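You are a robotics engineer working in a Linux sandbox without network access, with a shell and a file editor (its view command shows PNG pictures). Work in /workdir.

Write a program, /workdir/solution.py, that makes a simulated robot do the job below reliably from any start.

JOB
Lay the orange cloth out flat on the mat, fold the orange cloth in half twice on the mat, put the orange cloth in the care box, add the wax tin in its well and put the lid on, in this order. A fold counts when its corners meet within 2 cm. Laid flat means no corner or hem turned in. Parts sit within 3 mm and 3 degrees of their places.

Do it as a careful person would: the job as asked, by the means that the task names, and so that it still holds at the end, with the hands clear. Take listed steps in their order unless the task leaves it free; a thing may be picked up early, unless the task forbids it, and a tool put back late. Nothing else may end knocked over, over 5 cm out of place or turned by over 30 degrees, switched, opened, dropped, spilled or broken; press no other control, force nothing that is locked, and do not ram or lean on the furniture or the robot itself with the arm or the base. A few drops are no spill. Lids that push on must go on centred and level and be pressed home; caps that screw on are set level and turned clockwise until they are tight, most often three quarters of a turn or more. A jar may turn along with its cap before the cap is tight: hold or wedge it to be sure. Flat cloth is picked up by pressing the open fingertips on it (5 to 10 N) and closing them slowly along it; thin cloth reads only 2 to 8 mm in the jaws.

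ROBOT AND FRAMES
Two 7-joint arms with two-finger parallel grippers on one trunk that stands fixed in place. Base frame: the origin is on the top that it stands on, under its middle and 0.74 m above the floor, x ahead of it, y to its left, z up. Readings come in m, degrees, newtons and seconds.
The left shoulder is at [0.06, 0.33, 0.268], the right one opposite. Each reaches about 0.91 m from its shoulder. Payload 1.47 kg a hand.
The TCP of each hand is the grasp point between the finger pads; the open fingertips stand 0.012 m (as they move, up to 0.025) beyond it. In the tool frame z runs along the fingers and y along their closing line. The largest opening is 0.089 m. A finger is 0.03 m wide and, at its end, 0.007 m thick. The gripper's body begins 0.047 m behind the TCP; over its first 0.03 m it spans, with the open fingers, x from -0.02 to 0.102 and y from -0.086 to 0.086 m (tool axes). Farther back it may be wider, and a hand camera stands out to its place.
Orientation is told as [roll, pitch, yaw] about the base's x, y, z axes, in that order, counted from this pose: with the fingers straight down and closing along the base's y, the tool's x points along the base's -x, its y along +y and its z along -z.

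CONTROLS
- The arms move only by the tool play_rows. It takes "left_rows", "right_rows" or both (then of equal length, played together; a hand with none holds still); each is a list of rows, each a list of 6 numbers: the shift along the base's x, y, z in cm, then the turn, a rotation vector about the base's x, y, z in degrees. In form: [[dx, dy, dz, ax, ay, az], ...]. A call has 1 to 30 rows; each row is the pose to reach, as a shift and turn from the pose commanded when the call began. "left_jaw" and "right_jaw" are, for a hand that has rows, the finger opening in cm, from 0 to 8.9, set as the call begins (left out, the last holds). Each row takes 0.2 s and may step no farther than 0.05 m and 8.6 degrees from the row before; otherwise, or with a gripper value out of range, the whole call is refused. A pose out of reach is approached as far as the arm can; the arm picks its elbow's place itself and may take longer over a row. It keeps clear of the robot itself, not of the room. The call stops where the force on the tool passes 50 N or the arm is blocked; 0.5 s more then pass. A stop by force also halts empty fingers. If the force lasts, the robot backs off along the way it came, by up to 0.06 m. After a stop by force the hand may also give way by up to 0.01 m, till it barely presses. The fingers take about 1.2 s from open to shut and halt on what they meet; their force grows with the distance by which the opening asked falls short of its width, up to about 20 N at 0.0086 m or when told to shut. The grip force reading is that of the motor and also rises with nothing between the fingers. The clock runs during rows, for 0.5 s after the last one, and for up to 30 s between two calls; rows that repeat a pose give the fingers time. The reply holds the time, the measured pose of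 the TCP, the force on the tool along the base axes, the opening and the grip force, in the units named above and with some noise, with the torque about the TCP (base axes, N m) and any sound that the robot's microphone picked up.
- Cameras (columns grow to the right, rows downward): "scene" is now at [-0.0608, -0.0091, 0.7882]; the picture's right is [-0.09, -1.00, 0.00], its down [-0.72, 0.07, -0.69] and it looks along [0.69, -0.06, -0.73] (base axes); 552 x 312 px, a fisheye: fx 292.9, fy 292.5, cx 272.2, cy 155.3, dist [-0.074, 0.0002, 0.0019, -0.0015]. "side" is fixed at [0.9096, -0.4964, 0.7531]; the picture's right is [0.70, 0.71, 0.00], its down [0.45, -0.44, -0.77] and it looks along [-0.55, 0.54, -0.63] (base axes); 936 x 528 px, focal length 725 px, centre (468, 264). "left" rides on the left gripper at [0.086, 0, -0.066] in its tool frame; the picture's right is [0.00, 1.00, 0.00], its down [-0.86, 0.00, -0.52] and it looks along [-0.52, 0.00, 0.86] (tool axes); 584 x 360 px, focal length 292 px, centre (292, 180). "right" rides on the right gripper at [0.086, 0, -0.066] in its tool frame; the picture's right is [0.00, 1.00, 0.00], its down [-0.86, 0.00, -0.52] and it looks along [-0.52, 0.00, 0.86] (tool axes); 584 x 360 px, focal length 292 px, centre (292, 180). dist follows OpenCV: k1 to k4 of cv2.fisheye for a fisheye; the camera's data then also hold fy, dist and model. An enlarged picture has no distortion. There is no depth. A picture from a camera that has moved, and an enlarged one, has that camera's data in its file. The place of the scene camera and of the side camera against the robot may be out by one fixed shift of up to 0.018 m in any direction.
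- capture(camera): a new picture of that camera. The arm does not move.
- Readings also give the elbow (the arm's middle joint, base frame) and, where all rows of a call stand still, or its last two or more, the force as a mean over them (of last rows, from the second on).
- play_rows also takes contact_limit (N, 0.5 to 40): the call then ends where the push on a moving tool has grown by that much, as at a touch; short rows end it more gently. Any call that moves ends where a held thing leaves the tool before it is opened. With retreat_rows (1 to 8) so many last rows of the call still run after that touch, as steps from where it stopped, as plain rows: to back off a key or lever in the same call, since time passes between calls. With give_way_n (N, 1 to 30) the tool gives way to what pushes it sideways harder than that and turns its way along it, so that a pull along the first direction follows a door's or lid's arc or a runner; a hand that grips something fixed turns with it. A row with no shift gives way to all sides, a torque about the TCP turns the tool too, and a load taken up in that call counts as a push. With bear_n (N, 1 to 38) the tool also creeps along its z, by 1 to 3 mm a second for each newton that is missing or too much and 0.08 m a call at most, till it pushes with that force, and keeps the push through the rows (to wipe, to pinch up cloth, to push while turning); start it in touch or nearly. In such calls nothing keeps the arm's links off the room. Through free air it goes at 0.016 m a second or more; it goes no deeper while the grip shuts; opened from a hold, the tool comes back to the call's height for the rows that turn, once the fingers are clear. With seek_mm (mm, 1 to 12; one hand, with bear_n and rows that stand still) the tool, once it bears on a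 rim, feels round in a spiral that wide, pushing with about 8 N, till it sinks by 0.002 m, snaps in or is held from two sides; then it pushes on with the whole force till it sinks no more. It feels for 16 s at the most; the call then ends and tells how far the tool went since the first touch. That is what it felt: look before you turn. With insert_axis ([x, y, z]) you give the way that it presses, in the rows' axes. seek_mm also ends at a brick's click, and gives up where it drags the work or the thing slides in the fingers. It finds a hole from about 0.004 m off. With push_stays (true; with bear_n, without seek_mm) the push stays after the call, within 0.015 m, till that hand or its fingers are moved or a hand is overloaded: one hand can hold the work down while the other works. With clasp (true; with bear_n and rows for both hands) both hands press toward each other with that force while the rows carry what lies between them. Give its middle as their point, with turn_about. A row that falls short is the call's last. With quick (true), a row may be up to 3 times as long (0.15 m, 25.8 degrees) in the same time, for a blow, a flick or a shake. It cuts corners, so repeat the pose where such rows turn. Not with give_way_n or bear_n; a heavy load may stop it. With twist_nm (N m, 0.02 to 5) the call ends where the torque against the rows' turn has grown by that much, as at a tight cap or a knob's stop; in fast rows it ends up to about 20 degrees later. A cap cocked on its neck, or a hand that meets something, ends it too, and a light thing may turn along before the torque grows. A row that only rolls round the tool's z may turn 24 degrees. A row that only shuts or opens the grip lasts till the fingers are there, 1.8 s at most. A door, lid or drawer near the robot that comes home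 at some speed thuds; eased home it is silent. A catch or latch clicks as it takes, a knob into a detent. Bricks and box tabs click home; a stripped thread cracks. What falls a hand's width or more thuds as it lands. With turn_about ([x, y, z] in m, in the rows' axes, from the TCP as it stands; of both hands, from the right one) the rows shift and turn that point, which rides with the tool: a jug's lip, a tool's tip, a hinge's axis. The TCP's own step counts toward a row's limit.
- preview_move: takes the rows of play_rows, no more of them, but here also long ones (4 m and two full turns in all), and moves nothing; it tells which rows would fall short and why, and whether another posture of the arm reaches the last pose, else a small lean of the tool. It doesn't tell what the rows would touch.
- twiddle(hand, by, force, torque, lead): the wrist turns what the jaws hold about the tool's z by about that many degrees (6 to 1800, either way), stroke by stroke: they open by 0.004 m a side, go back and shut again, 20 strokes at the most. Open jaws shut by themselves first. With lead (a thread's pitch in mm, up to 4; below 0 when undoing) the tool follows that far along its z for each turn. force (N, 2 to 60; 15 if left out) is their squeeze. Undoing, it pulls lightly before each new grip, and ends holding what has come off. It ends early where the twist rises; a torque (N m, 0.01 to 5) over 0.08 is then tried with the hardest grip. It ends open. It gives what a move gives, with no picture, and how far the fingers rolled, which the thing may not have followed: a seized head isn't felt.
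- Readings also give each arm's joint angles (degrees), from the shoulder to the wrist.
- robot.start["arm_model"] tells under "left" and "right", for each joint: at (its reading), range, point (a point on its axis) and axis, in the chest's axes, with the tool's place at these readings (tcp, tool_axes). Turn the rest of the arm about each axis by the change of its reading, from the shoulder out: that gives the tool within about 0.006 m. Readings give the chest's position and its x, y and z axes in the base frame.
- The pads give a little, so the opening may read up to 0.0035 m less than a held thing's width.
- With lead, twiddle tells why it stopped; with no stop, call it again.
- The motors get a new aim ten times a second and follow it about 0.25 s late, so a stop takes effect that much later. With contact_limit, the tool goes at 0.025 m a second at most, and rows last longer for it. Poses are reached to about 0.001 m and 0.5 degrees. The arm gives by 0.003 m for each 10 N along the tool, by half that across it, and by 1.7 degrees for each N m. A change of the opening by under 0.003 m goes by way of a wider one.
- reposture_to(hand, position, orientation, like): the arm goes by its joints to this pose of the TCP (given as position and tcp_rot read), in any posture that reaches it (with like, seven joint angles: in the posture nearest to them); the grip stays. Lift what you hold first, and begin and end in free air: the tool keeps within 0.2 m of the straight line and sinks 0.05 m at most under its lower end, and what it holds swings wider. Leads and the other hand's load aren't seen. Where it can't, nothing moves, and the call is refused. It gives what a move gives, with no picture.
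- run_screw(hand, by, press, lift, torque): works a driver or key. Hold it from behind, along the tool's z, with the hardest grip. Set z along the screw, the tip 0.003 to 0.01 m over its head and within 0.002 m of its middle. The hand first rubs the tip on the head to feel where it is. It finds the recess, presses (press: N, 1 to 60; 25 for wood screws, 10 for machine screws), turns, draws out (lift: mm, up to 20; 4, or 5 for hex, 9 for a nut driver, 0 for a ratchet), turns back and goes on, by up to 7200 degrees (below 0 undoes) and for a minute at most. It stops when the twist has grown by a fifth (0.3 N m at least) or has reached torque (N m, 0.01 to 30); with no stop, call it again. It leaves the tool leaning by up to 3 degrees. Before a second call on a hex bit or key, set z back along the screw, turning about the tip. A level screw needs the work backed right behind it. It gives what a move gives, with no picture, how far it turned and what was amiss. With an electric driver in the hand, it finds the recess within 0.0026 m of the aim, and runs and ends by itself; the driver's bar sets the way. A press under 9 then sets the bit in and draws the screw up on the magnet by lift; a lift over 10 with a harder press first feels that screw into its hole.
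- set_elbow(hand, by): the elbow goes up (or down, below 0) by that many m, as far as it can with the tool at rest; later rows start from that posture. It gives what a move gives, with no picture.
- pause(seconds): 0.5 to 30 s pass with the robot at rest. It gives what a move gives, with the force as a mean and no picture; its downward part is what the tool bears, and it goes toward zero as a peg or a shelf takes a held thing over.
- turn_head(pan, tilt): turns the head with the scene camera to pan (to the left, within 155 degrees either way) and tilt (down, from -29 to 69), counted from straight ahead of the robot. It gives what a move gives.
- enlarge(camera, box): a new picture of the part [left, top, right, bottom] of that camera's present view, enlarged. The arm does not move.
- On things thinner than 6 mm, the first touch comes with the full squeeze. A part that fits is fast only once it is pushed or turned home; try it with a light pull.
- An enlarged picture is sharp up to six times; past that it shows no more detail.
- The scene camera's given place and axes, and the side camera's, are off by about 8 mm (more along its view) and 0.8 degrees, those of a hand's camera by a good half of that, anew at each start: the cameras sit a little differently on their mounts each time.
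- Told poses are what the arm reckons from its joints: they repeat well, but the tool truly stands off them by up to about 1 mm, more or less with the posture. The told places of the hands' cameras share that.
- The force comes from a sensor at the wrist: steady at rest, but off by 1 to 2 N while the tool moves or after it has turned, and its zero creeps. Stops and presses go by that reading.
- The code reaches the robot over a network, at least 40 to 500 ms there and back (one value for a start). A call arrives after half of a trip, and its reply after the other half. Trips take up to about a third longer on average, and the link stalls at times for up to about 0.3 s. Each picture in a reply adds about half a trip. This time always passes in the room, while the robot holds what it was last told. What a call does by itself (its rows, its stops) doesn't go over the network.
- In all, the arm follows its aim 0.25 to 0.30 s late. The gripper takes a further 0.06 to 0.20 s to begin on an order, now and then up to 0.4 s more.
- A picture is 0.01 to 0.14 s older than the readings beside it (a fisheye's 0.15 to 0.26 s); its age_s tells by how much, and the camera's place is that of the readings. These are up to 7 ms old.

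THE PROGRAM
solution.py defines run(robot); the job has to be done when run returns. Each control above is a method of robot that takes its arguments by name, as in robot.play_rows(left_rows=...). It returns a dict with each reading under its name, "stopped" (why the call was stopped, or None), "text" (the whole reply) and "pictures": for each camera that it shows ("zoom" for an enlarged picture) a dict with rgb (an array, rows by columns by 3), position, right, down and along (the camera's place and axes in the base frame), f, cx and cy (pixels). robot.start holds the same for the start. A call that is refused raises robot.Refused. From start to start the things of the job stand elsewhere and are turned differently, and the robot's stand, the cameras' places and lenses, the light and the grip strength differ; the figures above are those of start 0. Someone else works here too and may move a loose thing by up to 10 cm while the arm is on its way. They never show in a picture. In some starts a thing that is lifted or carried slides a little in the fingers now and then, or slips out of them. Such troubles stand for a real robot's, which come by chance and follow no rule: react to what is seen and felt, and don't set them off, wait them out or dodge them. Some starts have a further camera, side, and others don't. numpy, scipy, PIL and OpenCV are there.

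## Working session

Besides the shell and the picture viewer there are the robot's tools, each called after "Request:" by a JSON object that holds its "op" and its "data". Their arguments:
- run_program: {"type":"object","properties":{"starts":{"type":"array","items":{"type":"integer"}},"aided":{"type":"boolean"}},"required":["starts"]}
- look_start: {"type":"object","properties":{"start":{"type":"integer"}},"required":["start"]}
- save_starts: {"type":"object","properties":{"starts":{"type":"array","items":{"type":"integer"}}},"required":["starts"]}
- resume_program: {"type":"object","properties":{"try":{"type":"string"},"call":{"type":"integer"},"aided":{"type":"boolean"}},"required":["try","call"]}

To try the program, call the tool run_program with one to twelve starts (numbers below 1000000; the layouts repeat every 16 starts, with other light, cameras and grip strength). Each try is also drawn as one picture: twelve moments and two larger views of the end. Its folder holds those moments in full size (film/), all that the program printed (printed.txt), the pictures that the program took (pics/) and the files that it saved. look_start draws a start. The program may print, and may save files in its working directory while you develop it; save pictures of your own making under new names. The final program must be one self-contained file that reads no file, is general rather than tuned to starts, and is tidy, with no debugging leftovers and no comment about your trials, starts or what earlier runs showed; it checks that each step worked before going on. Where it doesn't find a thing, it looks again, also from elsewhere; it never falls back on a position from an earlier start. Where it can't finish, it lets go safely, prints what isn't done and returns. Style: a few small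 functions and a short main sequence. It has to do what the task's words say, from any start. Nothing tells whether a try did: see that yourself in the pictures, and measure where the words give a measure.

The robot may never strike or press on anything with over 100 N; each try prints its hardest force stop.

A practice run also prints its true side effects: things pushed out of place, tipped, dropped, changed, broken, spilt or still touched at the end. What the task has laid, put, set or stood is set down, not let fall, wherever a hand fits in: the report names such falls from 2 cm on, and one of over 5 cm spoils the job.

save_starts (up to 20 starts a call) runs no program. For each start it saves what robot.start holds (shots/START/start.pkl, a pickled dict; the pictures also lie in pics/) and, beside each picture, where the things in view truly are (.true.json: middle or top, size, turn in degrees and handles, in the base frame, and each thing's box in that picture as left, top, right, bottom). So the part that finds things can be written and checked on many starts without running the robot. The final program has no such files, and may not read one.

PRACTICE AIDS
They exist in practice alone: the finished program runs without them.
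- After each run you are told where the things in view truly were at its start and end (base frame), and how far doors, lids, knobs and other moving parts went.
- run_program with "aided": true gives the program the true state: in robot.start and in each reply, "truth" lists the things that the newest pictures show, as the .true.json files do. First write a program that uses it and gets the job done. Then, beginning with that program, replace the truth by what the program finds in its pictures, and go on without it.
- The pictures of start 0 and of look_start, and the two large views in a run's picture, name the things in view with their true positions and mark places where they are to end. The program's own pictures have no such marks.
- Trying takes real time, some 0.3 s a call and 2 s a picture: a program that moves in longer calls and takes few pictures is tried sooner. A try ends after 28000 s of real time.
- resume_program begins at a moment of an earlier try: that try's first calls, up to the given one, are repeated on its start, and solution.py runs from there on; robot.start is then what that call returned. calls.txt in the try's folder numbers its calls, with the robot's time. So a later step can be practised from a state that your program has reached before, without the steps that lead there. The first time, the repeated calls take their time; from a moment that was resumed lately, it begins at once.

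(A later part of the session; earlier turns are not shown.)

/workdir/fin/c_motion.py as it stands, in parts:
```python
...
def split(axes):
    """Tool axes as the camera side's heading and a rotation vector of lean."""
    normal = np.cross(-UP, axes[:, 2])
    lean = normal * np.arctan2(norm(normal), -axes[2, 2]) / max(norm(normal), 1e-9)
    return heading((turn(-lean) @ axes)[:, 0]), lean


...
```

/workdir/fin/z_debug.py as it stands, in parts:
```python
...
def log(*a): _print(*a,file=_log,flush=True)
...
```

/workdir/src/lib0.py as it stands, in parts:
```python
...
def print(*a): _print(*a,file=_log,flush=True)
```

Request:
{"op": "run_program", "data": {"starts": [0,1,2,3,4,5,6,8,9,10,12,13], "aided": true}}

```text
start 0: the program ran to its end; ended at 1059 s after 682 calls; force stops 2, the hardest at 50 N; side effects: none; picture: runs/053_start0/film.png
truly, at the start (base frame, m): orange cloth middle [0.223, -0.203, 0.02], its own corners [[0.155, -0.285, 0.001], [0.232, -0.215, 0.001], [0.22, -0.117, 0.001], [0.168, -0.154, 0.034]], 22% lying open; mat top [0.403, 0.064, 0.003], turned 45.0 degrees; care box top [0.681, 0.245, 0.005], turned 45.0 degrees; wax tin middle [0.056, -0.077, 0.016], turned 25.0 degrees; box lid middle [0.394, 0.484, 0.02], turned -58.0 degrees; oil flask middle [0.57, 0.312, 0.018], turned 45.0 degrees
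truly, at the end (base frame, m): orange cloth middle [0.681, 0.257, 0.01], its own corners [[0.65, 0.344, 0.012], [0.692, 0.353, 0.006], [0.678, 0.359, 0.011], [0.679, 0.357, 0.012]], 27% lying open; mat top [0.403, 0.064, 0.003], turned 45.0 degrees; care box top [0.681, 0.244, 0.005], turned 45.0 degrees; wax tin middle [0.364, 0.018, 0.019], turned -26.0 degrees; box lid middle [0.66, 0.264, 0.07], turned 45.0 degrees; oil flask middle [0.57, 0.311, 0.018], turned 45.0 degrees

start 1: the program ran to its end; ended at 1195 s after 664 calls; force stops 3, the hardest at 50 N; side effects: none; picture: runs/053_start1/film.png
truly, at the start (base frame, m): orange cloth middle [0.193, -0.182, 0.018], its own corners [[0.171, -0.296, 0.004], [0.229, -0.208, 0.002], [0.15, -0.085, 0.001], [0.113, -0.187, 0.023]], 25% lying open; mat top [0.403, 0.064, 0.003], turned 45.0 degrees; care box top [0.681, 0.245, 0.005], turned 45.0 degrees; wax tin middle [0.107, -0.023, 0.016], turned 157.0 degrees; box lid middle [0.485, 0.556, 0.02], turned -18.0 degrees; oil flask middle [0.57, 0.312, 0.018], turned 45.0 degrees; care box middle [0.66, 0.266, 0.028], turned 45.0 degrees
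truly, at the end (base frame, m): orange cloth middle [0.678, 0.248, 0.012], its own corners [[0.665, 0.341, 0.02], [0.663, 0.339, 0.018], [0.66, 0.34, 0.008], [0.695, 0.353, 0.006]], 26% lying open; mat top [0.403, 0.064, 0.003], turned 45.0 degrees; care box top [0.681, 0.245, 0.005], turned 45.0 degrees; wax tin middle [0.366, 0.021, 0.019], turned 123.0 degrees; box lid middle [0.661, 0.266, 0.07], turned 45.0 degrees; oil flask middle [0.57, 0.312, 0.018], turned 45.0 degrees

start 2: the program ran to its end; ended at 867 s after 529 calls; force stops 0; side effects: none; picture: runs/053_start2/film.png
truly, at the start (base frame, m): orange cloth middle [0.18, -0.14, 0.021], its own corners [[0.123, -0.242, 0.001], [0.181, -0.156, 0.001], [0.136, -0.042, 0.001], [0.274, -0.172, 0.001]], 27% lying open; mat top [0.403, 0.064, 0.003], turned 45.0 degrees; care box top [0.681, 0.245, 0.005], turned 45.0 degrees; wax tin middle [0.237, 0.33, 0.016], turned 64.0 degrees; box lid middle [0.488, 0.581, 0.02], turned 144.0 degrees; oil flask middle [0.57, 0.312, 0.018], turned 45.0 degrees; care box middle [0.66, 0.266, 0.028], turned 45.0 degrees
truly, at the end (base frame, m): orange cloth middle [0.685, 0.254, 0.011], its own corners [[0.685, 0.351, 0.008], [0.684, 0.351, 0.006], [0.673, 0.344, 0.011], [0.692, 0.349, 0.009]], 26% lying open; mat top [0.403, 0.064, 0.003], turned 45.0 degrees; care box top [0.681, 0.245, 0.005], turned 45.0 degrees; wax tin middle [0.302, 0.339, 0.016], turned 60.0 degrees; box lid middle [0.661, 0.265, 0.07], turned 45.0 degrees; oil flask middle [0.57, 0.312, 0.018], turned 45.0 degrees

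start 3: the program ran to its end; ended at 1137 s after 654 calls; force stops 2, the hardest at 50 N; side effects: none; picture: runs/053_start3/film.png
truly, at the start (base frame, m): orange cloth middle [0.226, -0.206, 0.02], its own corners [[0.228, -0.321, 0.001], [0.264, -0.239, 0.001], [0.175, -0.099, 0.001], [0.162, -0.204, 0.034]], 23% lying open; mat top [0.403, 0.064, 0.003], turned 45.0 degrees; care box top [0.681, 0.245, 0.005], turned 45.0 degrees; wax tin middle [0.102, -0.055, 0.016], turned -109.0 degrees; box lid middle [0.399, 0.476, 0.02], turned 73.0 degrees; oil flask middle [0.57, 0.312, 0.018], turned 45.0 degrees; care box middle [0.66, 0.266, 0.028], turned 45.0 degrees
truly, at the end (base frame, m): orange cloth middle [0.689, 0.258, 0.01], its own corners [[0.696, 0.359, 0.008], [0.697, 0.358, 0.01], [0.673, 0.347, 0.019], [0.696, 0.357, 0.006]], 27% lying open; mat top [0.403, 0.064, 0.003], turned 45.0 degrees; care box top [0.681, 0.245, 0.005], turned 45.0 degrees; wax tin middle [0.37, 0.024, 0.019], turned -145.0 degrees; box lid middle [0.661, 0.266, 0.07], turned 45.0 degrees; oil flask middle [0.57, 0.312, 0.018], turned 45.0 degrees

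start 4: the program ran to its end; ended at 1339 s after 695 calls; force stops 2, the hardest at 50 N; side effects: none; picture: runs/053_start4/film.png
truly, at the start (base frame, m): orange cloth middle [0.379, -0.179, 0.02], its own corners [[0.411, -0.291, 0.001], [0.414, -0.195, 0.004], [0.278, -0.149, 0.001], [0.458, -0.134, 0.001]], 28% lying open; mat top [0.29, 0.18, 0.003], turned 90.0 degrees; care box top [0.358, 0.505, 0.005], turned 90.0 degrees; wax tin middle [0.108, -0.1, 0.016], turned 55.0 degrees; box lid middle [-0.012, 0.545, 0.02], turned 16.0 degrees; care box middle [0.329, 0.505, 0.028], turned 90.0 degrees; oil flask middle [0.232, 0.474, 0.018], turned 90.0 degrees
truly, at the end (base frame, m): orange cloth middle [0.325, 0.152, 0.004], its own corners [[0.177, 0.008, 0.004], [0.182, 0.293, 0.015], [0.476, 0.3, 0.004], [0.473, 0.007, 0.004]], 100% lying open; mat top [0.29, 0.18, 0.003], turned 90.0 degrees; care box top [0.361, 0.505, 0.005], turned 90.0 degrees; wax tin middle [0.108, -0.1, 0.016], turned 55.0 degrees; box lid middle [0.33, 0.505, 0.07], turned 90.0 degrees; care box middle [0.331, 0.505, 0.028], turned 90.0 degrees; oil flask middle [0.234, 0.473, 0.018], turned 90.0 degrees

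start 5: the program ran to its end; ended at 958 s after 573 calls; force stops 3, the hardest at 50 N; side effects: none; picture: runs/053_start5/film.png
truly, at the start (base frame, m): orange cloth middle [0.236, -0.235, 0.024], its own corners [[0.205, -0.338, 0.001], [0.241, -0.246, 0.006], [0.192, -0.133, 0.001], [0.259, -0.289, 0.027]], 19% lying open; mat top [0.403, 0.064, 0.003], turned 45.0 degrees; care box top [0.681, 0.245, 0.005], turned 45.0 degrees; wax tin middle [0.091, -0.183, 0.016], turned 107.0 degrees; box lid middle [0.493, 0.57, 0.02], turned -161.0 degrees; oil flask middle [0.57, 0.312, 0.018], turned 45.0 degrees; care box middle [0.66, 0.266, 0.028], turned 45.0 degrees
truly, at the end (base frame, m): orange cloth middle [0.689, 0.252, 0.012], its own corners [[0.701, 0.354, 0.006], [0.716, 0.325, 0.019], [0.701, 0.348, 0.01], [0.692, 0.348, 0.007]], 25% lying open; mat top [0.403, 0.064, 0.003], turned 45.0 degrees; care box top [0.683, 0.244, 0.005], turned 45.0 degrees; wax tin middle [0.364, 0.019, 0.019], turned 94.0 degrees; box lid middle [0.662, 0.265, 0.07], turned 45.0 degrees; oil flask middle [0.572, 0.311, 0.018], turned 45.0 degrees

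start 6: the program ran to its end; ended at 596 s after 279 calls; force stops 1, the hardest at 50 N; side effects: none; picture: runs/053_start6/film.png
truly, at the start (base frame, m): orange cloth middle [0.228, -0.233, 0.019], its own corners [[0.193, -0.342, 0.003], [0.236, -0.241, 0.001], [0.18, -0.147, 0.001], [0.177, -0.265, 0.046]], 23% lying open; mat top [0.403, 0.064, 0.003], turned 45.0 degrees; care box top [0.681, 0.245, 0.005], turned 45.0 degrees; wax tin middle [0.246, 0.36, 0.016], turned -136.0 degrees; box lid middle [0.442, 0.51, 0.02], turned -124.0 degrees
truly, at the end (base frame, m): orange cloth middle [0.684, 0.26, 0.013], its own corners [[0.663, 0.358, 0.025], [0.665, 0.342, 0.012], [0.678, 0.355, 0.011], [0.676, 0.35, 0.009]], 26% lying open; mat top [0.403, 0.064, 0.003], turned 45.0 degrees; care box top [0.681, 0.245, 0.005], turned 45.0 degrees; wax tin middle [0.639, 0.381, 0.021], turned 169.0 degrees; box lid middle [0.661, 0.267, 0.07], turned 45.0 degrees; oil flask middle [0.57, 0.312, 0.018], turned 45.0 degrees

start 8: the program ran to its end; ended at 837 s after 498 calls; force stops 0; side effects: none; picture: runs/053_start8/film.png
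truly, at the start (base frame, m): orange cloth middle [0.259, -0.222, 0.023], its own corners [[0.194, -0.311, 0.001], [0.282, -0.239, 0.002], [0.234, -0.137, 0.001], [0.287, -0.286, 0.032]], 20% lying open; mat top [0.403, 0.064, 0.003], turned 45.0 degrees; care box top [0.681, 0.245, 0.005], turned 45.0 degrees; wax tin middle [0.297, 0.349, 0.016], turned 73.0 degrees; box lid middle [0.469, 0.557, 0.02], turned -18.0 degrees; oil flask middle [0.57, 0.312, 0.018], turned 45.0 degrees; care box middle [0.66, 0.266, 0.028], turned 45.0 degrees
truly, at the end (base frame, m): orange cloth middle [0.682, 0.256, 0.011], its own corners [[0.69, 0.36, 0.006], [0.668, 0.344, 0.01], [0.686, 0.355, 0.01], [0.679, 0.351, 0.008]], 25% lying open; mat top [0.403, 0.064, 0.003], turned 45.0 degrees; care box top [0.681, 0.245, 0.005], turned 45.0 degrees; wax tin middle [0.297, 0.349, 0.016], turned 73.0 degrees; box lid middle [0.66, 0.264, 0.07], turned 45.0 degrees; oil flask middle [0.57, 0.312, 0.018], turned 45.0 degrees

start 9: the program ran to its end; ended at 567 s after 299 calls; force stops 1, the hardest at 50 N; side effects: none; picture: runs/053_start9/film.png
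truly, at the start (base frame, m): orange cloth middle [0.372, -0.189, 0.017], its own corners [[0.357, -0.3, 0.001], [0.364, -0.204, 0.001], [0.281, -0.125, 0.001], [0.492, -0.16, 0.001]], 33% lying open; mat top [0.29, 0.18, 0.003], turned 90.0 degrees; care box top [0.359, 0.505, 0.005], turned 90.0 degrees; wax tin middle [0.153, -0.107, 0.016], turned -87.0 degrees; box lid middle [0.009, 0.589, 0.02], turned 49.0 degrees; care box middle [0.329, 0.505, 0.028], turned 90.0 degrees; oil flask middle [0.233, 0.474, 0.018], turned 90.0 degrees
truly, at the end (base frame, m): orange cloth middle [0.368, 0.542, 0.015], its own corners [[0.34, 0.595, 0.015], [0.349, 0.551, 0.006], [0.275, 0.602, 0.006], [0.373, 0.602, 0.015]], 26% lying open; mat top [0.29, 0.18, 0.003], turned 90.0 degrees; care box top [0.359, 0.505, 0.005], turned 90.0 degrees; wax tin middle [0.232, 0.57, 0.021], turned -46.0 degrees; box lid middle [0.33, 0.504, 0.07], turned 90.0 degrees; care box middle [0.329, 0.505, 0.028], turned 90.0 degrees; oil flask middle [0.233, 0.474, 0.018], turned 90.0 degrees

start 10: the program ran to its end; ended at 652 s after 315 calls; force stops 3, the hardest at 50 N; side effects: none; picture: runs/053_start10/film.png
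truly, at the start (base frame, m): orange cloth middle [0.314, -0.096, 0.02], its own corners [[0.33, -0.219, 0.001], [0.349, -0.124, 0.001], [0.231, -0.045, 0.001], [0.348, -0.014, 0.004]], 23% lying open; mat top [0.29, 0.18, 0.003], turned 90.0 degrees; care box top [0.358, 0.505, 0.005], turned 90.0 degrees; wax tin middle [0.139, -0.157, 0.016], turned -67.0 degrees; box lid middle [0.008, 0.579, 0.02], turned -139.0 degrees; care box middle [0.329, 0.505, 0.028], turned 90.0 degrees; oil flask middle [0.232, 0.474, 0.018], turned 90.0 degrees
truly, at the end (base frame, m): orange cloth middle [0.349, 0.515, 0.011], its own corners [[0.276, 0.588, 0.006], [0.276, 0.58, 0.01], [0.278, 0.585, 0.011], [0.278, 0.566, 0.018]], 25% lying open; mat top [0.29, 0.18, 0.003], turned 90.0 degrees; care box top [0.359, 0.505, 0.005], turned 90.0 degrees; wax tin middle [0.233, 0.573, 0.021], turned -17.0 degrees; box lid middle [0.329, 0.505, 0.07], turned 90.0 degrees; care box middle [0.329, 0.505, 0.028], turned 90.0 degrees; oil flask middle [0.233, 0.474, 0.018], turned 90.0 degrees

start 12: the program ran to its end; ended at 865 s after 424 calls; force stops 3, the hardest at 50 N; side effects: none; picture: runs/053_start12/film.png
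truly, at the start (base frame, m): orange cloth middle [0.386, -0.185, 0.018], its own corners [[0.383, -0.314, 0.006], [0.408, -0.206, 0.001], [0.292, -0.121, 0.001], [0.496, -0.148, 0.001]], 31% lying open; mat top [0.29, 0.13, 0.003], turned 90.0 degrees; care box top [0.359, 0.455, 0.005], turned 90.0 degrees; wax tin middle [0.119, -0.134, 0.016], turned 64.0 degrees; box lid middle [-0.007, 0.561, 0.02], turned 158.0 degrees; care box middle [0.329, 0.455, 0.028], turned 90.0 degrees; oil flask middle [0.233, 0.424, 0.018], turned 90.0 degrees
truly, at the end (base frame, m): orange cloth middle [0.356, 0.468, 0.011], its own corners [[0.294, 0.541, 0.008], [0.288, 0.533, 0.008], [0.284, 0.548, 0.006], [0.285, 0.52, 0.014]], 27% lying open; mat top [0.29, 0.13, 0.003], turned 90.0 degrees; care box top [0.359, 0.456, 0.005], turned 90.0 degrees; wax tin middle [0.234, 0.522, 0.021], turned 105.0 degrees; box lid middle [0.329, 0.457, 0.07], turned -90.0 degrees; care box middle [0.329, 0.456, 0.028], turned 90.0 degrees; oil flask middle [0.233, 0.422, 0.018], turned 90.0 degrees

start 13: the program ran to its end; ended at 773 s after 342 calls; force stops 3, the hardest at 50 N; side effects: none; picture: runs/053_start13/film.png
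truly, at the start (base frame, m): orange cloth middle [0.349, -0.117, 0.021], its own corners [[0.431, -0.186, 0.001], [0.383, -0.111, 0.002], [0.252, -0.11, 0.001], [0.328, -0.058, 0.045]], 20% lying open; mat top [0.29, 0.18, 0.003], turned 90.0 degrees; care box top [0.359, 0.505, 0.005], turned 90.0 degrees; wax tin middle [0.055, -0.079, 0.016], turned 78.0 degrees; box lid middle [-0.011, 0.614, 0.02], turned 64.0 degrees; care box middle [0.329, 0.505, 0.028], turned 90.0 degrees; oil flask middle [0.233, 0.474, 0.018], turned 90.0 degrees
truly, at the end (base frame, m): orange cloth middle [0.358, 0.105, 0.008], its own corners [[0.436, 0.24, 0.006], [0.477, -0.041, 0.006], [0.21, -0.022, 0.004], [0.234, 0.223, 0.004]], 79% lying open; mat top [0.29, 0.18, 0.003], turned 90.0 degrees; care box top [0.359, 0.505, 0.005], turned 90.0 degrees; wax tin middle [0.234, 0.57, 0.021], turned 105.0 degrees; box lid middle [0.329, 0.504, 0.07], turned 90.0 degrees; care box middle [0.329, 0.505, 0.028], turned 90.0 degrees; oil flask middle [0.233, 0.47, 0.018], turned 90.0 degrees
```

```bash
cd /workdir; for d in runs/053_*; do echo "== $d"; grep -E "^#|TROUBLE|FAILED|DONE|gaps (FOLD|PACKED)|Error" $d/log.txt | sed -E 's/call [0-9]+ //; s/share //; s/\[\[.*\]\] //' | cut -c1-110 | tr '\n' ';' | sed 's/  */ /g'; echo; done
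```

```text
== runs/053_start0
#0 t 50 trail 0.195;#1 t 85 trail 0.261;#2 t 129 diagonal 0.6 0.361;#3 t 165 side 0.8 0.526;#4 t 201 hem 0.2 0.836;#5 t 237 draw 0.665;#6 t 259 hem 0.2 1.011;#7 t 296 draw 0.709;#8 t 317 FLAT 1.016;#9 t 353 FOLDED 0.517; gaps FOLD1 [295, 296, 8, 8, 291, 292] 0.54 0.012;#10 t 392 FOLDED 0.265; gaps FOLD2 [13, 9, 8, 4, 7, 4] 0.27 0.021;#11 t 435 PACKED 0.252; gaps PACKED [44, 32, 32, 16, 15, 3] 0.27 0.034;DONE stow_cloth 435.0;TROUBLE put_tin 502.3 the left hand did not get to its place stopped in row 10 (right hand): the force on the ;TROUBLE put_tin 575.1 the left hand did not get to its place ;TROUBLE put_tin 652.5 the left hand did not get to its place ;TROUBLE put_tin 726.5 the left hand did not get to its place ;TROUBLE put_tin 799.7 the left hand did not get to its place ;TROUBLE put_tin 873.3 the left hand did not get to its place ;TROUBLE put_tin 944.0 the left hand did not get to its place stopped in row 10 (right hand): the force on the ;TROUBLE put_tin 1015.0 the left hand did not get to its place ;FAILED put_tin py", line 1228, in persist; try: persist(rig, *step); log('DONE', step[1].__name__, rig.state['clock']) #D;DONE put_lid 1053.2;
== runs/053_start1
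#0 t 50 trail 0.228;#1 t 89 side 1.7 0.198;#2 t 130 trail 0.221;#3 t 167 diagonal 0.8 0.278;#4 t 205 side 0.8 0.403;#5 t 243 hem 1.4 0.660;#6 t 280 draw 0.645;#7 t 303 hem 0.2 0.991;#8 t 340 draw 0.676;#9 t 364 FLAT 1.013;#10 t 402 FOLDED 0.517; gaps FOLD1 [6, 297, 298, 293, 294, 2] 0.54 0.013;#11 t 447 FOLDED 0.263; gaps FOLD2 [2, 13, 15, 11, 13, 3] 0.28 0.019;#12 t 497 PACKED 0.244; gaps PACKED [3, 13, 36, 10, 37, 37] 0.26 0.028;DONE stow_cloth 497.4;TROUBLE put_tin 579.0 the left hand did not get to its place stopped in row 10 (left hand): the force on the t;TROUBLE put_tin 664.6 the left hand did not get to its place ;TROUBLE put_tin 750.0 the left hand did not get to its place ;TROUBLE put_tin 835.3 the left hand did not get to its place ;TROUBLE put_tin 920.1 the left hand did not get to its place stopped in row 10 (right hand): the force on the ;TROUBLE put_tin 1007.2 the left hand did not get to its place stopped in row 10 (right hand): the force on the;TROUBLE put_tin 1095.0 the left hand did not get to its place ;TROUBLE put_tin 1146.9 the wax tin did not stay in the hand;FAILED put_tin ~~~~~~~~~^^^^^^^^^^^^^^^^^^^^^^^^^^^^^^^; try: persist(rig, *step); log('DONE', step[1].__name__, rig.state['clock']) #D;DONE put_lid 1189.1;
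== runs/053_start10
#0 t 44 trail 0.208;#1 t 90 diagonal 1.0 0.282;#2 t 130 side 2.7 0.376;#3 t 173 trail 0.355;#4 t 213 diagonal 0.4 0.463;#5 t 253 side 1.5 0.459;#6 t 292 hem 0.1 0.772;#7 t 331 draw 0.715;#8 t 354 FLAT 0.999;#9 t 392 FOLDED 0.517; gaps FOLD1 [6, 296, 295, 292, 291, 2] 0.53 0.013;#10 t 436 FOLDED 0.264; gaps FOLD2 [6, 7, 16, 11, 11, 19] 0.27 0.033;#11 t 484 PACKED 0.238; gaps PACKED [10, 6, 25, 6, 15, 20] 0.25 0.035;DONE stow_cloth 483.5;TROUBLE put_tin 504.8 the wax tin was not caught;DONE put_tin 612.1;DONE put_lid 648.6;
== runs/053_start12
#0 t 46 trail 0.414;#1 t 86 trail 0.317;#2 t 134 diagonal 0.7 0.356;#3 t 172 side 1.2 0.545;#4 t 206 hem -0.1 0.806;#5 t 246 side 0.6 0.588;#6 t 284 hem 0.4 0.874;#7 t 325 draw 0.710;#8 t 342 side 0.3 0.733;#9 t 380 hem 0.3 0.617;#10 t 419 draw 0.737;#11 t 443 side 0.1 0.999;#12 t 483 hem 0.5 0.838;#13 t 526 draw 0.733;#14 t 547 FLAT 1.016;#15 t 584 FOLDED 0.520; gaps FOLD1 [294, 303, 11, 10, 289, 298] 0.53 0.017;#16 t 627 FOLDED 0.265; gaps FOLD2 [16, 4, 25, 12, 10, 21] 0.28 0.026;#17 t 674 PACKED 0.246; gaps PACKED [11, 12, 24, 14, 14, 28] 0.28 0.033;DONE stow_cloth 674.0;DONE put_tin 779.8;TROUBLE put_lid 801.0 the care box was not found;DONE put_lid 858.8;
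== runs/053_start13
#0 t 47 trail 0.189;#1 t 87 diagonal 0.7 0.347;#2 t 128 side 1.9 0.336;#3 t 162 side 2.6 0.302;#4 t 204 side 2.0 0.405;#5 t 238 hem 2.1 0.638;#6 t 277 hem 1.5 0.650;#7 t 318 hem 0.6 0.689;#8 t 358 draw 0.693;#9 t 380 hem 0.4 0.951;#10 t 423 hem 1.3 0.700;#11 t 460 draw 0.668;#12 t 483 hem 0.2 0.943;#13 t 526 hem 0.7 0.722;#14 t 566 draw 0.659;#15 t 590 side 0.3 0.952;TROUBLE stow_cloth 619.2 the cloth did not come to lie flat;TROUBLE stow_cloth 624.8 the cloth did not come to lie flat;TROUBLE stow_cloth 626.8 the cloth did not come to lie flat;TROUBLE stow_cloth 628.8 the cloth did not come to lie flat;TROUBLE stow_cloth 630.9 the cloth did not come to lie flat;TROUBLE stow_cloth 632.9 the cloth did not come to lie flat;TROUBLE stow_cloth 634.9 the cloth did not come to lie flat;TROUBLE stow_cloth 636.9 the cloth did not come to lie flat;TROUBLE stow_cloth 638.9 the cloth did not come to lie flat;TROUBLE stow_cloth 640.9 the cloth did not come to lie flat;FAILED stow_cloth Traceback (most recent call last):; try: persist(rig, *step); log('DONE', step[1].__name__, rig.state['clock']) #D;DONE put_tin 724.5;DONE put_lid 766.8;
== runs/053_start2
#0 t 43 trail 0.241;#1 t 81 diagonal 1.6 0.292;#2 t 115 side 1.8 0.341;#3 t 151 side 1.4 0.349;#4 t 186 hem 0.6 0.808;#5 t 220 draw 0.711;#6 t 242 side 0.3 1.009;#7 t 273 hem 0.2 0.841;#8 t 308 draw 0.696;#9 t 327 FLAT 1.017;#10 t 363 FOLDED 0.520; gaps FOLD1 [9, 293, 292, 294, 293, 9] 0.54 0.012;#11 t 402 FOLDED 0.272; gaps FOLD2 [6, 13, 8, 12, 5, 10] 0.29 0.022;#12 t 443 PACKED 0.236; gaps PACKED [2, 14, 7, 14, 9, 20] 0.26 0.04;DONE stow_cloth 443.2;TROUBLE put_tin 459.7 the wax tin did not stay in the hand;TROUBLE put_tin 508.2 the wax tin was not found;TROUBLE put_tin 559.2 the wax tin was not found;TROUBLE put_tin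 607.1 the wax tin was not found;TROUBLE put_tin 656.5 the wax tin was not found;TROUBLE put_tin 706.6 the wax tin was not found;TROUBLE put_tin 756.1 the wax tin was not found;TROUBLE put_tin 808.6 the wax tin was not found;FAILED put_tin Traceback (most recent call last):; try: persist(rig, *step); log('DONE', step[1].__name__, rig.state['clock']) #D;TROUBLE put_lid 831.7 the lid did not stay in the hand;DONE put_lid 863.5;
== runs/053_start3
#0 t 48 trail 0.205;#1 t 92 diagonal 0.6 0.267;#2 t 129 trail 0.396;#3 t 159 diagonal 0.6 0.410;#4 t 196 side 1.4 0.468;#5 t 233 hem 0.5 0.803;#6 t 270 draw 0.673;#7 t 292 side 0.2 1.000;#8 t 328 hem 0.3 0.898;#9 t 365 draw 0.717;#10 t 387 FLAT 1.011;#11 t 424 FOLDED 0.517; gaps FOLD1 [293, 296, 6, 12, 292, 295] 0.52 0.015;#12 t 467 FOLDED 0.267; gaps FOLD2 [6, 23, 4, 27, 9, 25] 0.28 0.02;#13 t 515 PACKED 0.243; gaps PACKED [3, 27, 2, 28, 4, 29] 0.27 0.028;DONE stow_cloth 514.9;TROUBLE put_tin 587.5 the left hand did not get to its place ;TROUBLE put_tin 666.3 the left hand did not get to its place ;TROUBLE put_tin 746.6 the left hand did not get to its place stopped in row 10 (right hand): the force on the ;TROUBLE put_tin 829.0 the left hand did not get to its place ;TROUBLE put_tin 858.0 the wax tin was not caught;TROUBLE put_tin 938.0 the left hand did not get to its place ;TROUBLE put_tin 1019.7 the left hand did not get to its place ;TROUBLE put_tin 1097.9 the left hand did not get to its place ;FAILED put_tin py", line 1228, in persist; try: persist(rig, *step); log('DONE', step[1].__name__, rig.state['clock']) #D;DONE put_lid 1133.7;
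== runs/053_start4
#0 t 43 trail 0.266;#1 t 77 diagonal 1.7 0.319;#2 t 118 side 1.5 0.444;#3 t 157 side 1.7 0.527;#4 t 193 side 2.3 0.539;#5 t 228 side 2.3 0.561;#6 t 261 hem 0.7 0.759;#7 t 300 hem 1.3 0.656;#8 t 338 draw 0.707;#9 t 358 side 0.3 0.994;#10 t 394 hem 0.8 0.805;#11 t 432 hem 1.2 0.669;#12 t 470 draw 0.673;#13 t 491 side 0.1 1.008;#14 t 528 hem 0.1 0.881;#15 t 568 draw 0.730;TROUBLE stow_cloth 581.4 the cloth did not come to lie flat;TROUBLE stow_cloth 588.9 the cloth did not come to lie flat;TROUBLE stow_cloth 590.6 the cloth did not come to lie flat;TROUBLE stow_cloth 592.4 the cloth did not come to lie flat;TROUBLE stow_cloth 594.1 the cloth did not come to lie flat;TROUBLE stow_cloth 595.9 the cloth did not come to lie flat;TROUBLE stow_cloth 597.6 the cloth did not come to lie flat;TROUBLE stow_cloth 599.4 the cloth did not come to lie flat;TROUBLE stow_cloth 601.1 the cloth did not come to lie flat;TROUBLE stow_cloth 602.9 the cloth did not come to lie flat;FAILED stow_cloth Traceback (most recent call last):; try: persist(rig, *step); log('DONE', step[1].__name__, rig.state['clock']) #D;TROUBLE put_tin 684.7 the wax tin was not found;TROUBLE put_tin 770.2 the wax tin was not found;TROUBLE put_tin 856.4 the wax tin was not found;TROUBLE put_tin 940.0 the wax tin was not found;TROUBLE put_tin 1023.4 the wax tin was not found;TROUBLE put_tin 1107.2 the wax tin was not found;TROUBLE put_tin 1189.1 the wax tin was not found;TROUBLE put_tin 1274.7 the wax tin was not found;FAILED put_tin Traceback (most recent call last):; try: persist(rig, *step); log('DONE', step[1].__name__, rig.state['clock']) #D;DONE put_lid 1333.9;
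== runs/053_start5
#0 t 44 trail 0.178;#1 t 81 diagonal 0.9 0.254;#2 t 117 side 1.2 0.388;#3 t 154 hem 0.5 0.797;#4 t 191 draw 0.698;#5 t 212 FLAT 1.013;#6 t 251 FOLDED 0.519; gaps FOLD1 [294, 300, 5, 9, 289, 295] 0.54 0.009;#7 t 294 FOLDED 0.260; gaps FOLD2 [21, 8, 7, 26, 14, 15] 0.28 0.03;#8 t 340 PACKED 0.231; gaps PACKED [34, 7, 10, 28, 35, 10] 0.25 0.037;DONE stow_cloth 340.2;TROUBLE put_tin 365.5 the wax tin did not stay in the hand;TROUBLE put_tin 449.1 the left hand did not get to its place stopped in row 10 (right hand): the force on the ;TROUBLE put_tin 499.2 the wax tin was not caught;TROUBLE put_tin 581.0 the left hand did not get to its place ;TROUBLE put_tin 663.2 the left hand did not get to its place ;TROUBLE put_tin 743.3 the left hand did not get to its place stopped in row 11 (right hand): the force on the ;TROUBLE put_tin 823.4 the left hand did not get to its place stopped in row 10 (right hand): the force on the ;TROUBLE put_tin 901.5 the left hand did not get to its place ;FAILED put_tin py", line 1228, in persist; try: persist(rig, *step); log('DONE', step[1].__name__, rig.state['clock']) #D;DONE put_lid 952.6;
== runs/053_start6
#0 t 45 trail 0.216;#1 t 85 diagonal 1.0 0.250;#2 t 124 trail 0.293;#3 t 155 diagonal 0.8 0.239;#4 t 190 trail 0.410;#5 t 222 diagonal 0.7 0.269;#6 t 260 side 1.9 0.290;#7 t 298 hem 0.5 0.686;#8 t 336 draw 0.705;#9 t 357 FLAT 1.017;#10 t 396 FOLDED 0.524; gaps FOLD1 [298, 300, 9, 3, 289, 291] 0.54 0.014;#11 t 443 FOLDED 0.266; gaps FOLD2 [20, 7, 9, 17, 12, 10] 0.28 0.031;#12 t 493 PACKED 0.250; gaps PACKED [21, 21, 22, 18, 14, 6] 0.26 0.043;DONE stow_cloth 493.4;DONE put_tin 550.7;DONE put_lid 589.8;
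== runs/053_start8
#0 t 43 trail 0.177;#1 t 78 diagonal 1.3 0.289;#2 t 115 side 1.7 0.353;#3 t 150 hem 0.5 0.806;#4 t 187 draw 0.677;#5 t 208 FLAT 1.014;#6 t 245 FOLDED 0.517; gaps FOLD1 [297, 299, 6, 3, 291, 293] 0.53 0.01;#7 t 289 FOLDED 0.262; gaps FOLD2 [14, 8, 8, 21, 8, 15] 0.28 0.028;#8 t 338 PACKED 0.243; gaps PACKED [27, 8, 14, 21, 13, 8] 0.25 0.035;DONE stow_cloth 338.2;TROUBLE put_tin 388.1 the wax tin was not found;TROUBLE put_tin 440.3 the wax tin was not found;TROUBLE put_tin 495.9 the wax tin was not found;TROUBLE put_tin 551.0 the wax tin was not found;TROUBLE put_tin 605.7 the wax tin was not found;TROUBLE put_tin 660.6 the wax tin was not found;TROUBLE put_tin 714.6 the wax tin was not found;TROUBLE put_tin 768.3 the wax tin was not found;FAILED put_tin Traceback (most recent call last):; try: persist(rig, *step); log('DONE', step[1].__name__, rig.state['clock']) #D;TROUBLE put_lid 795.9 the lid did not stay in the hand;DONE put_lid 831.2;
== runs/053_start9
#0 t 46 trail 0.309;#1 t 84 diagonal 0.5 0.361;#2 t 122 side 2.9 0.489;#3 t 159 hem 0.6 0.721;#4 t 198 draw 0.654;#5 t 219 hem 0.7 0.940;#6 t 260 hem 0.3 0.657;#7 t 299 draw 0.688;#8 t 321 FLAT 1.017;#9 t 356 FOLDED 0.519; gaps FOLD1 [5, 298, 292, 297, 291, 8] 0.52 0.019;#10 t 395 FOLDED 0.270; gaps FOLD2 [3, 11, 11, 13, 11, 20] 0.28 0.023;#11 t 440 PACKED 0.244; gaps PACKED [46, 66, 34, 90, 57, 98] 0.26 0.042;DONE stow_cloth 439.5;TROUBLE put_tin 483.1 the wax tin was not caught;DONE put_tin 531.5;DONE put_lid 562.9;
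```

```bash
cd /workdir; cat > corners.py <<'EOF'
import sys,glob,re,json,numpy as np
np.set_printoptions(linewidth=200)
for d in sorted(glob.glob('runs/%s_*'%sys.argv[1]),key=lambda s:int(s.split('start')[1])):
    L=open(d+'/log.txt').read().splitlines(); print('==',d)
    yaw=None; order=None
    for l in L:
        if l.startswith('mat '): b=json.loads(l.split(' box ')[1].split(' lid ')[0]); yaw=b[2]
        if 'scooped [' in l and 'gaps' not in l: print('   ',l.strip()[:90])
        m=re.match(r'\s+gaps (\w+) (\[\[.*\]\]) (\[.*\]) (\S+) (\S+)',l)
        if not m: continue
        tag=m.group(1); c=np.array(json.loads(m.group(2)),float); g=json.loads(m.group(3))
        if tag=='FOLD1':
            st=np.argsort(c[:,1]); a,b_=st[:2],st[2:]
            # layer order in the finished quarter, bottom to top
            lo=b_[np.argmin(c[b_,2]+1e-3*c[b_,0])]; hi=b_[b_!=lo][0]
            adj=[k for k in a if (k-lo)%2==1][0]
            order=[lo,hi,a[a!=adj][0],adj]
        c=c[order]
        if tag in('hang','laid','PACKED'):
            t=np.radians(yaw); u=np.array([np.cos(t),np.sin(t)]); v=np.array([u[1],-u[0]]); bay=np.array(b[:2])*1000+29*v
            c=np.c_[(c[:,:2]-bay)@v,(c[:,:2]-bay)@u,c[:,2]]
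        print('  %-9s'%tag,' '.join('(%4d %4d %3d)'%tuple(p) for p in c),'max',max(g) if max(g)<150 else sorted(g)[1],m.group(4),m.group(5))
EOF
python3 corners.py 053; python3 dbg.py 053 300 2>&1 | tail -2; cat dbg.py
```

```text
== runs/053_start0
  FOLD1     ( 297  212   4) ( 297  213  12) ( 297  -79  11) ( 297  -83   4) max 8 0.54 0.012
    scooped [ 0.3693 -0.0282  0.0129] F[0.3, -0.4, 0.0] o=0.0068 t 370.7 # 166
  scooped   ( 297  212   4) ( 297  211  12) ( 316  -67  25) ( 323  -61   4) max 23 0.47 0.037
  released  ( 297  212   4) ( 299  212  10) ( 295  212  11) ( 297  207  21) max 18 0.27 0.023
  FOLD2     ( 297  212   4) ( 298  212   8) ( 294  212  10) ( 297  212  17) max 13 0.27 0.021
    scooped [0.3715 0.1191 0.0109] F[0.7, 2.9, 9.2] o=0.0040 t 413.2 # 195
  scooped   ( 297  213   4) ( 298  219   7) ( 295  219   9) ( 294  209  11) max 11 0.21 0.051
  hang      ( -59  143  52) ( -77  151  60) ( -74  167  65) ( -92  170 100) max 64 0.08 0.217
  laid      ( -73   93   6) ( -87   87  11) ( -85   86  12) ( -94   56  11) max 43 0.27 0.035
  PACKED    ( -74   97   6) ( -88   91  11) ( -85   89  12) ( -95   59  12) max 44 0.27 0.034
== runs/053_start1
  FOLD1     ( 295  210   4) ( 295  209   6) ( 297  -84   4) ( 301  -88   4) max 6 0.54 0.013
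    scooped [ 0.3719 -0.0311  0.0138] F[-0.1, -0.3, 2.1] o=0.0068 t 423.6 # 173
  scooped   ( 295  209   4) ( 295  206   6) ( 309  -52  16) ( 318  -57   4) max 16 0.45 0.038
  released  ( 295  209   4) ( 296  207   6) ( 296  206  17) ( 296  202  23) max 20 0.27 0.023
  FOLD2     ( 295  209   4) ( 296  207   6) ( 295  206  17) ( 295  207  19) max 15 0.28 0.019
    scooped [0.3704 0.1155 0.0076] F[0.0, 0.1, 1.5] o=0.0048 t 473.8 # 202
  scooped   ( 294  205   4) ( 295  203   6) ( 293  202  15) ( 294  203  16) max 12 0.2 0.043
  hang      ( -57  128  54) ( -75  148  92) ( -73  167  96) ( -80  167  98) max 64 0.09 0.223
  laid      ( -72   95   6) ( -85   61   8) ( -82   61  19) ( -83   65  21) max 38 0.26 0.028
  PACKED    ( -71   99   6) ( -85   64   8) ( -82   65  18) ( -83   67  20) max 37 0.26 0.028
== runs/053_start2
  FOLD1     ( 295  210   4) ( 300  209  11) ( 299  -83  12) ( 296  -84   4) max 9 0.54 0.012
    scooped [ 0.3718 -0.0288  0.015 ] F[-0.2, -2.2, 2.3] o=0.0032 t 380.5 # 169
  scooped   ( 295  210   4) ( 301  207  11) ( 321  -70  21) ( 320  -71  11) max 10 0.47 0.037
  released  ( 295  210   4) ( 301  208  10) ( 295  210  11) ( 293  192  15) max 21 0.28 0.034
  FOLD2     ( 295  210   4) ( 300  208   7) ( 293  211   8) ( 289  202  10) max 13 0.29 0.022
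    scooped [0.3688 0.114  0.008 ] F[0.4, -0.6, 0.2] o=0.0040 t 422.3 # 198
  scooped   ( 295  210   4) ( 300  211   7) ( 295  214   7) ( 291  203   9) max 12 0.22 0.046
  hang      ( -57  128  72) ( -64  148  76) ( -60  149  75) ( -75  168  97) max 50 0.09 0.224
  laid      ( -78   85   6) ( -78   85   8) ( -71   90   9) ( -79   72  11) max 20 0.25 0.04
  PACKED    ( -77   89   6) ( -76   90   8) ( -70   94   9) ( -79   76  11) max 20 0.26 0.04
== runs/053_start3
  FOLD1     ( 302  212   4) ( 297  213   7) ( 298  -80  15) ( 295  -83   4) max 12 0.52 0.015
    scooped [ 0.3663 -0.0261  0.0141] F[0.3, -0.8, 0.8] o=0.0036 t 444.2 # 182
  scooped   ( 302  212   4) ( 297  209   7) ( 324  -71  24) ( 318  -71  12) max 13 0.46 0.038
  released  ( 302  212   4) ( 298  212   6) ( 296  217   6) ( 293  188  21) max 33 0.27 0.033
  FOLD2     ( 302  212   4) ( 298  212   5) ( 296  218   5) ( 290  194  17) max 27 0.28 0.02
    scooped [0.3653 0.1162 0.0088] F[-0.4, -0.5, 0.1] o=0.0148 t 491.7 # 211
  scooped   ( 302  212   4) ( 298  217   5) ( 295  224   5) ( 290  205  16) max 23 0.23 0.041
  hang      ( -39  163  62) ( -40  175  60) ( -49  180  70) ( -63  200  99) max 57 0.1 0.211
  laid      ( -69  106   6) ( -70  108   8) ( -68  107  10) ( -77   82  20) max 29 0.27 0.028
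  PACKED    ( -69  112   6) ( -70  112   8) ( -68  113  10) ( -77   88  19) max 29 0.27 0.028
== runs/053_start4
== runs/053_start5
  FOLD1     ( 296  210   4) ( 296  205   6) ( 300  -90   9) ( 296  -84   4) max 9 0.54 0.009
    scooped [ 0.3697 -0.0312  0.0132] F[0.1, -0.5, 0.6] o=0.0043 t 271.3 # 115
  scooped   ( 296  210   4) ( 296  203   7) ( 324  -67  35) ( 321  -73   4) max 32 0.47 0.038
  released  ( 296  210   4) ( 296  203   6) ( 301  214  10) ( 295  190  17) max 26 0.27 0.032
  FOLD2     ( 296  210   4) ( 296  203   6) ( 300  217   6) ( 295  194  17) max 26 0.28 0.03
    scooped [0.3695 0.1149 0.0082] F[-0.2, -1.2, 3.5] o=0.0052 t 317.7 # 144
  scooped   ( 298  214   4) ( 300  210   6) ( 306  224  10) ( 312  204  18) max 22 0.21 0.045
  hang      ( -59  144  57) ( -59  145  71) ( -58  178  71) ( -39  179  99) max 58 0.1 0.229
  laid      ( -69   98   6) ( -71   87   7) ( -64   95  11) ( -41   85  18) max 34 0.25 0.037
  PACKED    ( -69  102   6) ( -72   92   7) ( -64   99  10) ( -38   95  19) max 35 0.25 0.037
== runs/053_start6
  FOLD1     ( 298  214   4) ( 296  205   6) ( 297  -86   6) ( 295  -84   6) max 9 0.54 0.014
    scooped [ 0.3708 -0.0277  0.0144] F[0.0, -0.5, 0.0] o=0.0036 t 417.7 # 172
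  scooped   ( 298  214   5) ( 296  205   6) ( 324  -73   7) ( 326  -72   4) max 9 0.48 0.036
  released  ( 298  214   4) ( 296  205   5) ( 293  212  12) ( 291  193  12) max 24 0.28 0.037
  FOLD2     ( 298  214   4) ( 296  205   5) ( 293  214   9) ( 289  197  10) max 20 0.28 0.031
    scooped [0.3685 0.1191 0.0085] F[-0.3, -0.6, 0.3] o=0.0040 t 468.4 # 202
  scooped   ( 297  214   4) ( 296  210   5) ( 291  219   7) ( 290  202   9) max 17 0.22 0.052
  hang      ( -72  118  72) ( -65  148  81) ( -71  164  78) ( -74  163 100) max 53 0.09 0.226
  laid      ( -95   73  25) ( -82   77   9) ( -85   82  11) ( -82   64  12) max 21 0.26 0.043
  PACKED    ( -96   78  25) ( -82   82   9) ( -84   87  11) ( -83   69  12) max 22 0.26 0.043
== runs/053_start8
  FOLD1     ( 295  212   4) ( 296  206   6) ( 295  -87   5) ( 293  -85   4) max 6 0.53 0.01
    scooped [ 0.3674 -0.0293  0.0135] F[-0.1, -1.9, 1.6] o=0.0036 t 264.3 # 114
  scooped   ( 295  212   4) ( 296  204   6) ( 321  -72  12) ( 321  -75   4) max 9 0.47 0.034
  released  ( 295  212   4) ( 296  204   6) ( 296  214  19) ( 290  194   9) max 23 0.27 0.036
  FOLD2     ( 295  212   4) ( 296  204   6) ( 296  219   8) ( 290  199   8) max 21 0.28 0.028
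    scooped [0.3673 0.1168 0.0081] F[0.1, -0.1, 0.4] o=0.0040 t 314.3 # 143
  scooped   ( 298  218   4) ( 301  215   6) ( 301  229   9) ( 298  208   8) max 21 0.22 0.043
  hang      ( -49  134  54) ( -56  145  72) ( -64  166  73) ( -71  167  94) max 57 0.1 0.228
  laid      ( -76   90   6) ( -76   76   8) ( -75   85  10) ( -79   64  10) max 27 0.26 0.036
  PACKED    ( -76   96   6) ( -77   82   8) ( -75   90  10) ( -79   69  10) max 27 0.25 0.035
== runs/053_start9
  FOLD1     ( 302  281  10) ( 304  282  14) ( 306  -10   5) ( 311  -16   4) max 8 0.52 0.019
    scooped [0.3746 0.0442 0.013 ] F[0.2, -0.7, 0.4] o=0.0044 t 373.7 # 161
  scooped   ( 302  281  10) ( 304  276  15) ( 318   14  12) ( 314   19  17) max 8 0.46 0.035
  released  ( 302  281  10) ( 304  279  13) ( 302  283  22) ( 300  264  13) max 21 0.29 0.031
  FOLD2     ( 301  281   8) ( 303  279  10) ( 302  288  16) ( 299  269  11) max 20 0.28 0.023
    scooped [0.3744 0.1876 0.0078] F[-0.4, -2.1, 2.2] o=0.0124 t 418.4 # 191
  scooped   ( 301  281   5) ( 301  281   7) ( 299  290  13) ( 297  277  10) max 13 0.23 0.04
  hang      ( -60   93  51) ( -37   86  34) ( -16   87  31) ( -82  159  94) max 116 0.13 0.213
  laid      ( -13   26   6) ( -23   75  10) (  12   97  10) ( -84   58   6) max 104 0.28 0.048
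  PACKED    ( -10   46   6) ( -19   90  15) (  13   97  15) ( -84   97   6) max 98 0.26 0.042
== runs/053_start10
  FOLD1     ( 302  286   5) ( 303  282  10) ( 301  -10   6) ( 301   -9   4) max 6 0.53 0.013
    scooped [0.3756 0.047  0.0141] F[0.1, -0.4, 0.2] o=0.0048 t 412.6 # 165
  scooped   ( 302  286   6) ( 304  277  10) ( 334   11  40) ( 329    7   4) max 37 0.46 0.04
  released  ( 302  286   4) ( 303  279   9) ( 304  288   8) ( 300  270  19) max 22 0.27 0.032
  FOLD2     ( 302  286   4) ( 303  281   7) ( 304  292   7) ( 299  276  16) max 19 0.27 0.033
    scooped [0.3758 0.1907 0.0078] F[0.7, -1.0, 2.7] o=0.0039 t 460.7 # 194
  scooped   ( 302  289   4) ( 307  292   6) ( 308  303   6) ( 308  284  14) max 21 0.21 0.043
  hang      ( -62  113  62) ( -71  132  77) ( -74  168  80) ( -63  178 100) max 75 0.1 0.224
  laid      ( -84   78   6) ( -83   70  10) ( -82   75  10) ( -81   55  17) max 25 0.25 0.037
  PACKED    ( -83   83   6) ( -83   74  10) ( -81   80  11) ( -81   60  18) max 25 0.25 0.035
== runs/053_start12
  FOLD1     ( 306  242   4) ( 302  233   5) ( 304  -61  15) ( 301  -56   6) max 11 0.53 0.017
    scooped [ 0.3731 -0.0034  0.0147] F[0.0, -0.7, 0.2] o=0.0035 t 603.4 # 260
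  scooped   ( 306  242   5) ( 302  229   5) ( 332  -45  36) ( 323  -49  13) max 25 0.47 0.037
  released  ( 306  242   6) ( 302  230   5) ( 308  245   8) ( 301  217  19) max 31 0.27 0.045
  FOLD2     ( 306  242   4) ( 302  231   6) ( 307  246   4) ( 297  224  11) max 25 0.28 0.026
    scooped [0.3746 0.143  0.0076] F[-1.0, -1.2, 1.0] o=0.0051 t 651.7 # 290
  scooped   ( 304  242   4) ( 301  237   5) ( 304  250   4) ( 297  228  10) max 24 0.22 0.043
  hang      ( -72  131  63) ( -67  151  80) ( -62  155  75) ( -71  160  99) max 46 0.09 0.225
  laid      ( -76   90   6) ( -73   76   8) ( -66   84   8) ( -74   63  14) max 28 0.26 0.034
  PACKED    ( -75   95   6) ( -72   81   8) ( -65   89   8) ( -74   68  14) max 28 0.28 0.033
== runs/053_start13
import sys,cv2,glob,os,numpy as np
# usage: dbg.py runprefix size [pattern] [starts]
pre=sys.argv[1]; S=int(sys.argv[2]); pat=sys.argv[3] if len(sys.argv)>3 else 'dbg_*.png'
ds=sorted(glob.glob(f'/workdir/runs/{pre}_start*'),key=lambda d:int(d.split('start')[-1]))
if len(sys.argv)>4: ds=[d for d in ds if d.split('start')[-1] in sys.argv[4].split(',')]
rows=[]
for d in ds:
    ims=[cv2.resize(cv2.imread(f),(S,S),interpolation=cv2.INTER_AREA) for p in pat.split(',') for f in sorted(glob.glob(d+'/'+p))]
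    if ims: cv2.putText(ims[0],d.split('start')[-1],(3,18),0,.6,(0,255,255),2); rows.append(ims)
per=max(1,1950//S); lines=[[]]
for r in rows:
    if lines[-1] and len(lines[-1])+len(r)>per: lines.append([])
    for im in r:
        if len(lines[-1])==per: lines.append([])
        lines[-1].append(im)
n=max(len(l) for l in lines)
cv2.imwrite('/workdir/tmp/m.png',np.vstack([np.hstack(l+[np.zeros((S,S,3),np.uint8)]*(n-len(l))) for l in lines]))
```

```bash
cd /workdir; python3 - <<'EOF'
import glob,cv2,numpy as np,re
rows=[]
for d in sorted(glob.glob('runs/053_*'),key=lambda s:int(s.split('start')[1])):
    L=[l for l in open(d+'/log.txt') if l.startswith('#')]
    idx=[i for i,l in enumerate(L) if 'FOLDED' in l or 'PACKED' in l]
    if len(idx)<3: continue
    ims=[cv2.resize(cv2.imread(d+'/dbg_%02d.png'%i),(310,310)) for i in idx]
    cv2.putText(ims[0],d.split('start')[1],(3,20),0,.7,(0,255,255),2); rows.append(np.hstack(ims))
cv2.imwrite('tmp/m.png',np.vstack([np.hstack(rows[i:i+2]) for i in range(0,10,2)]))
EOF
```

```text
(no output)
```

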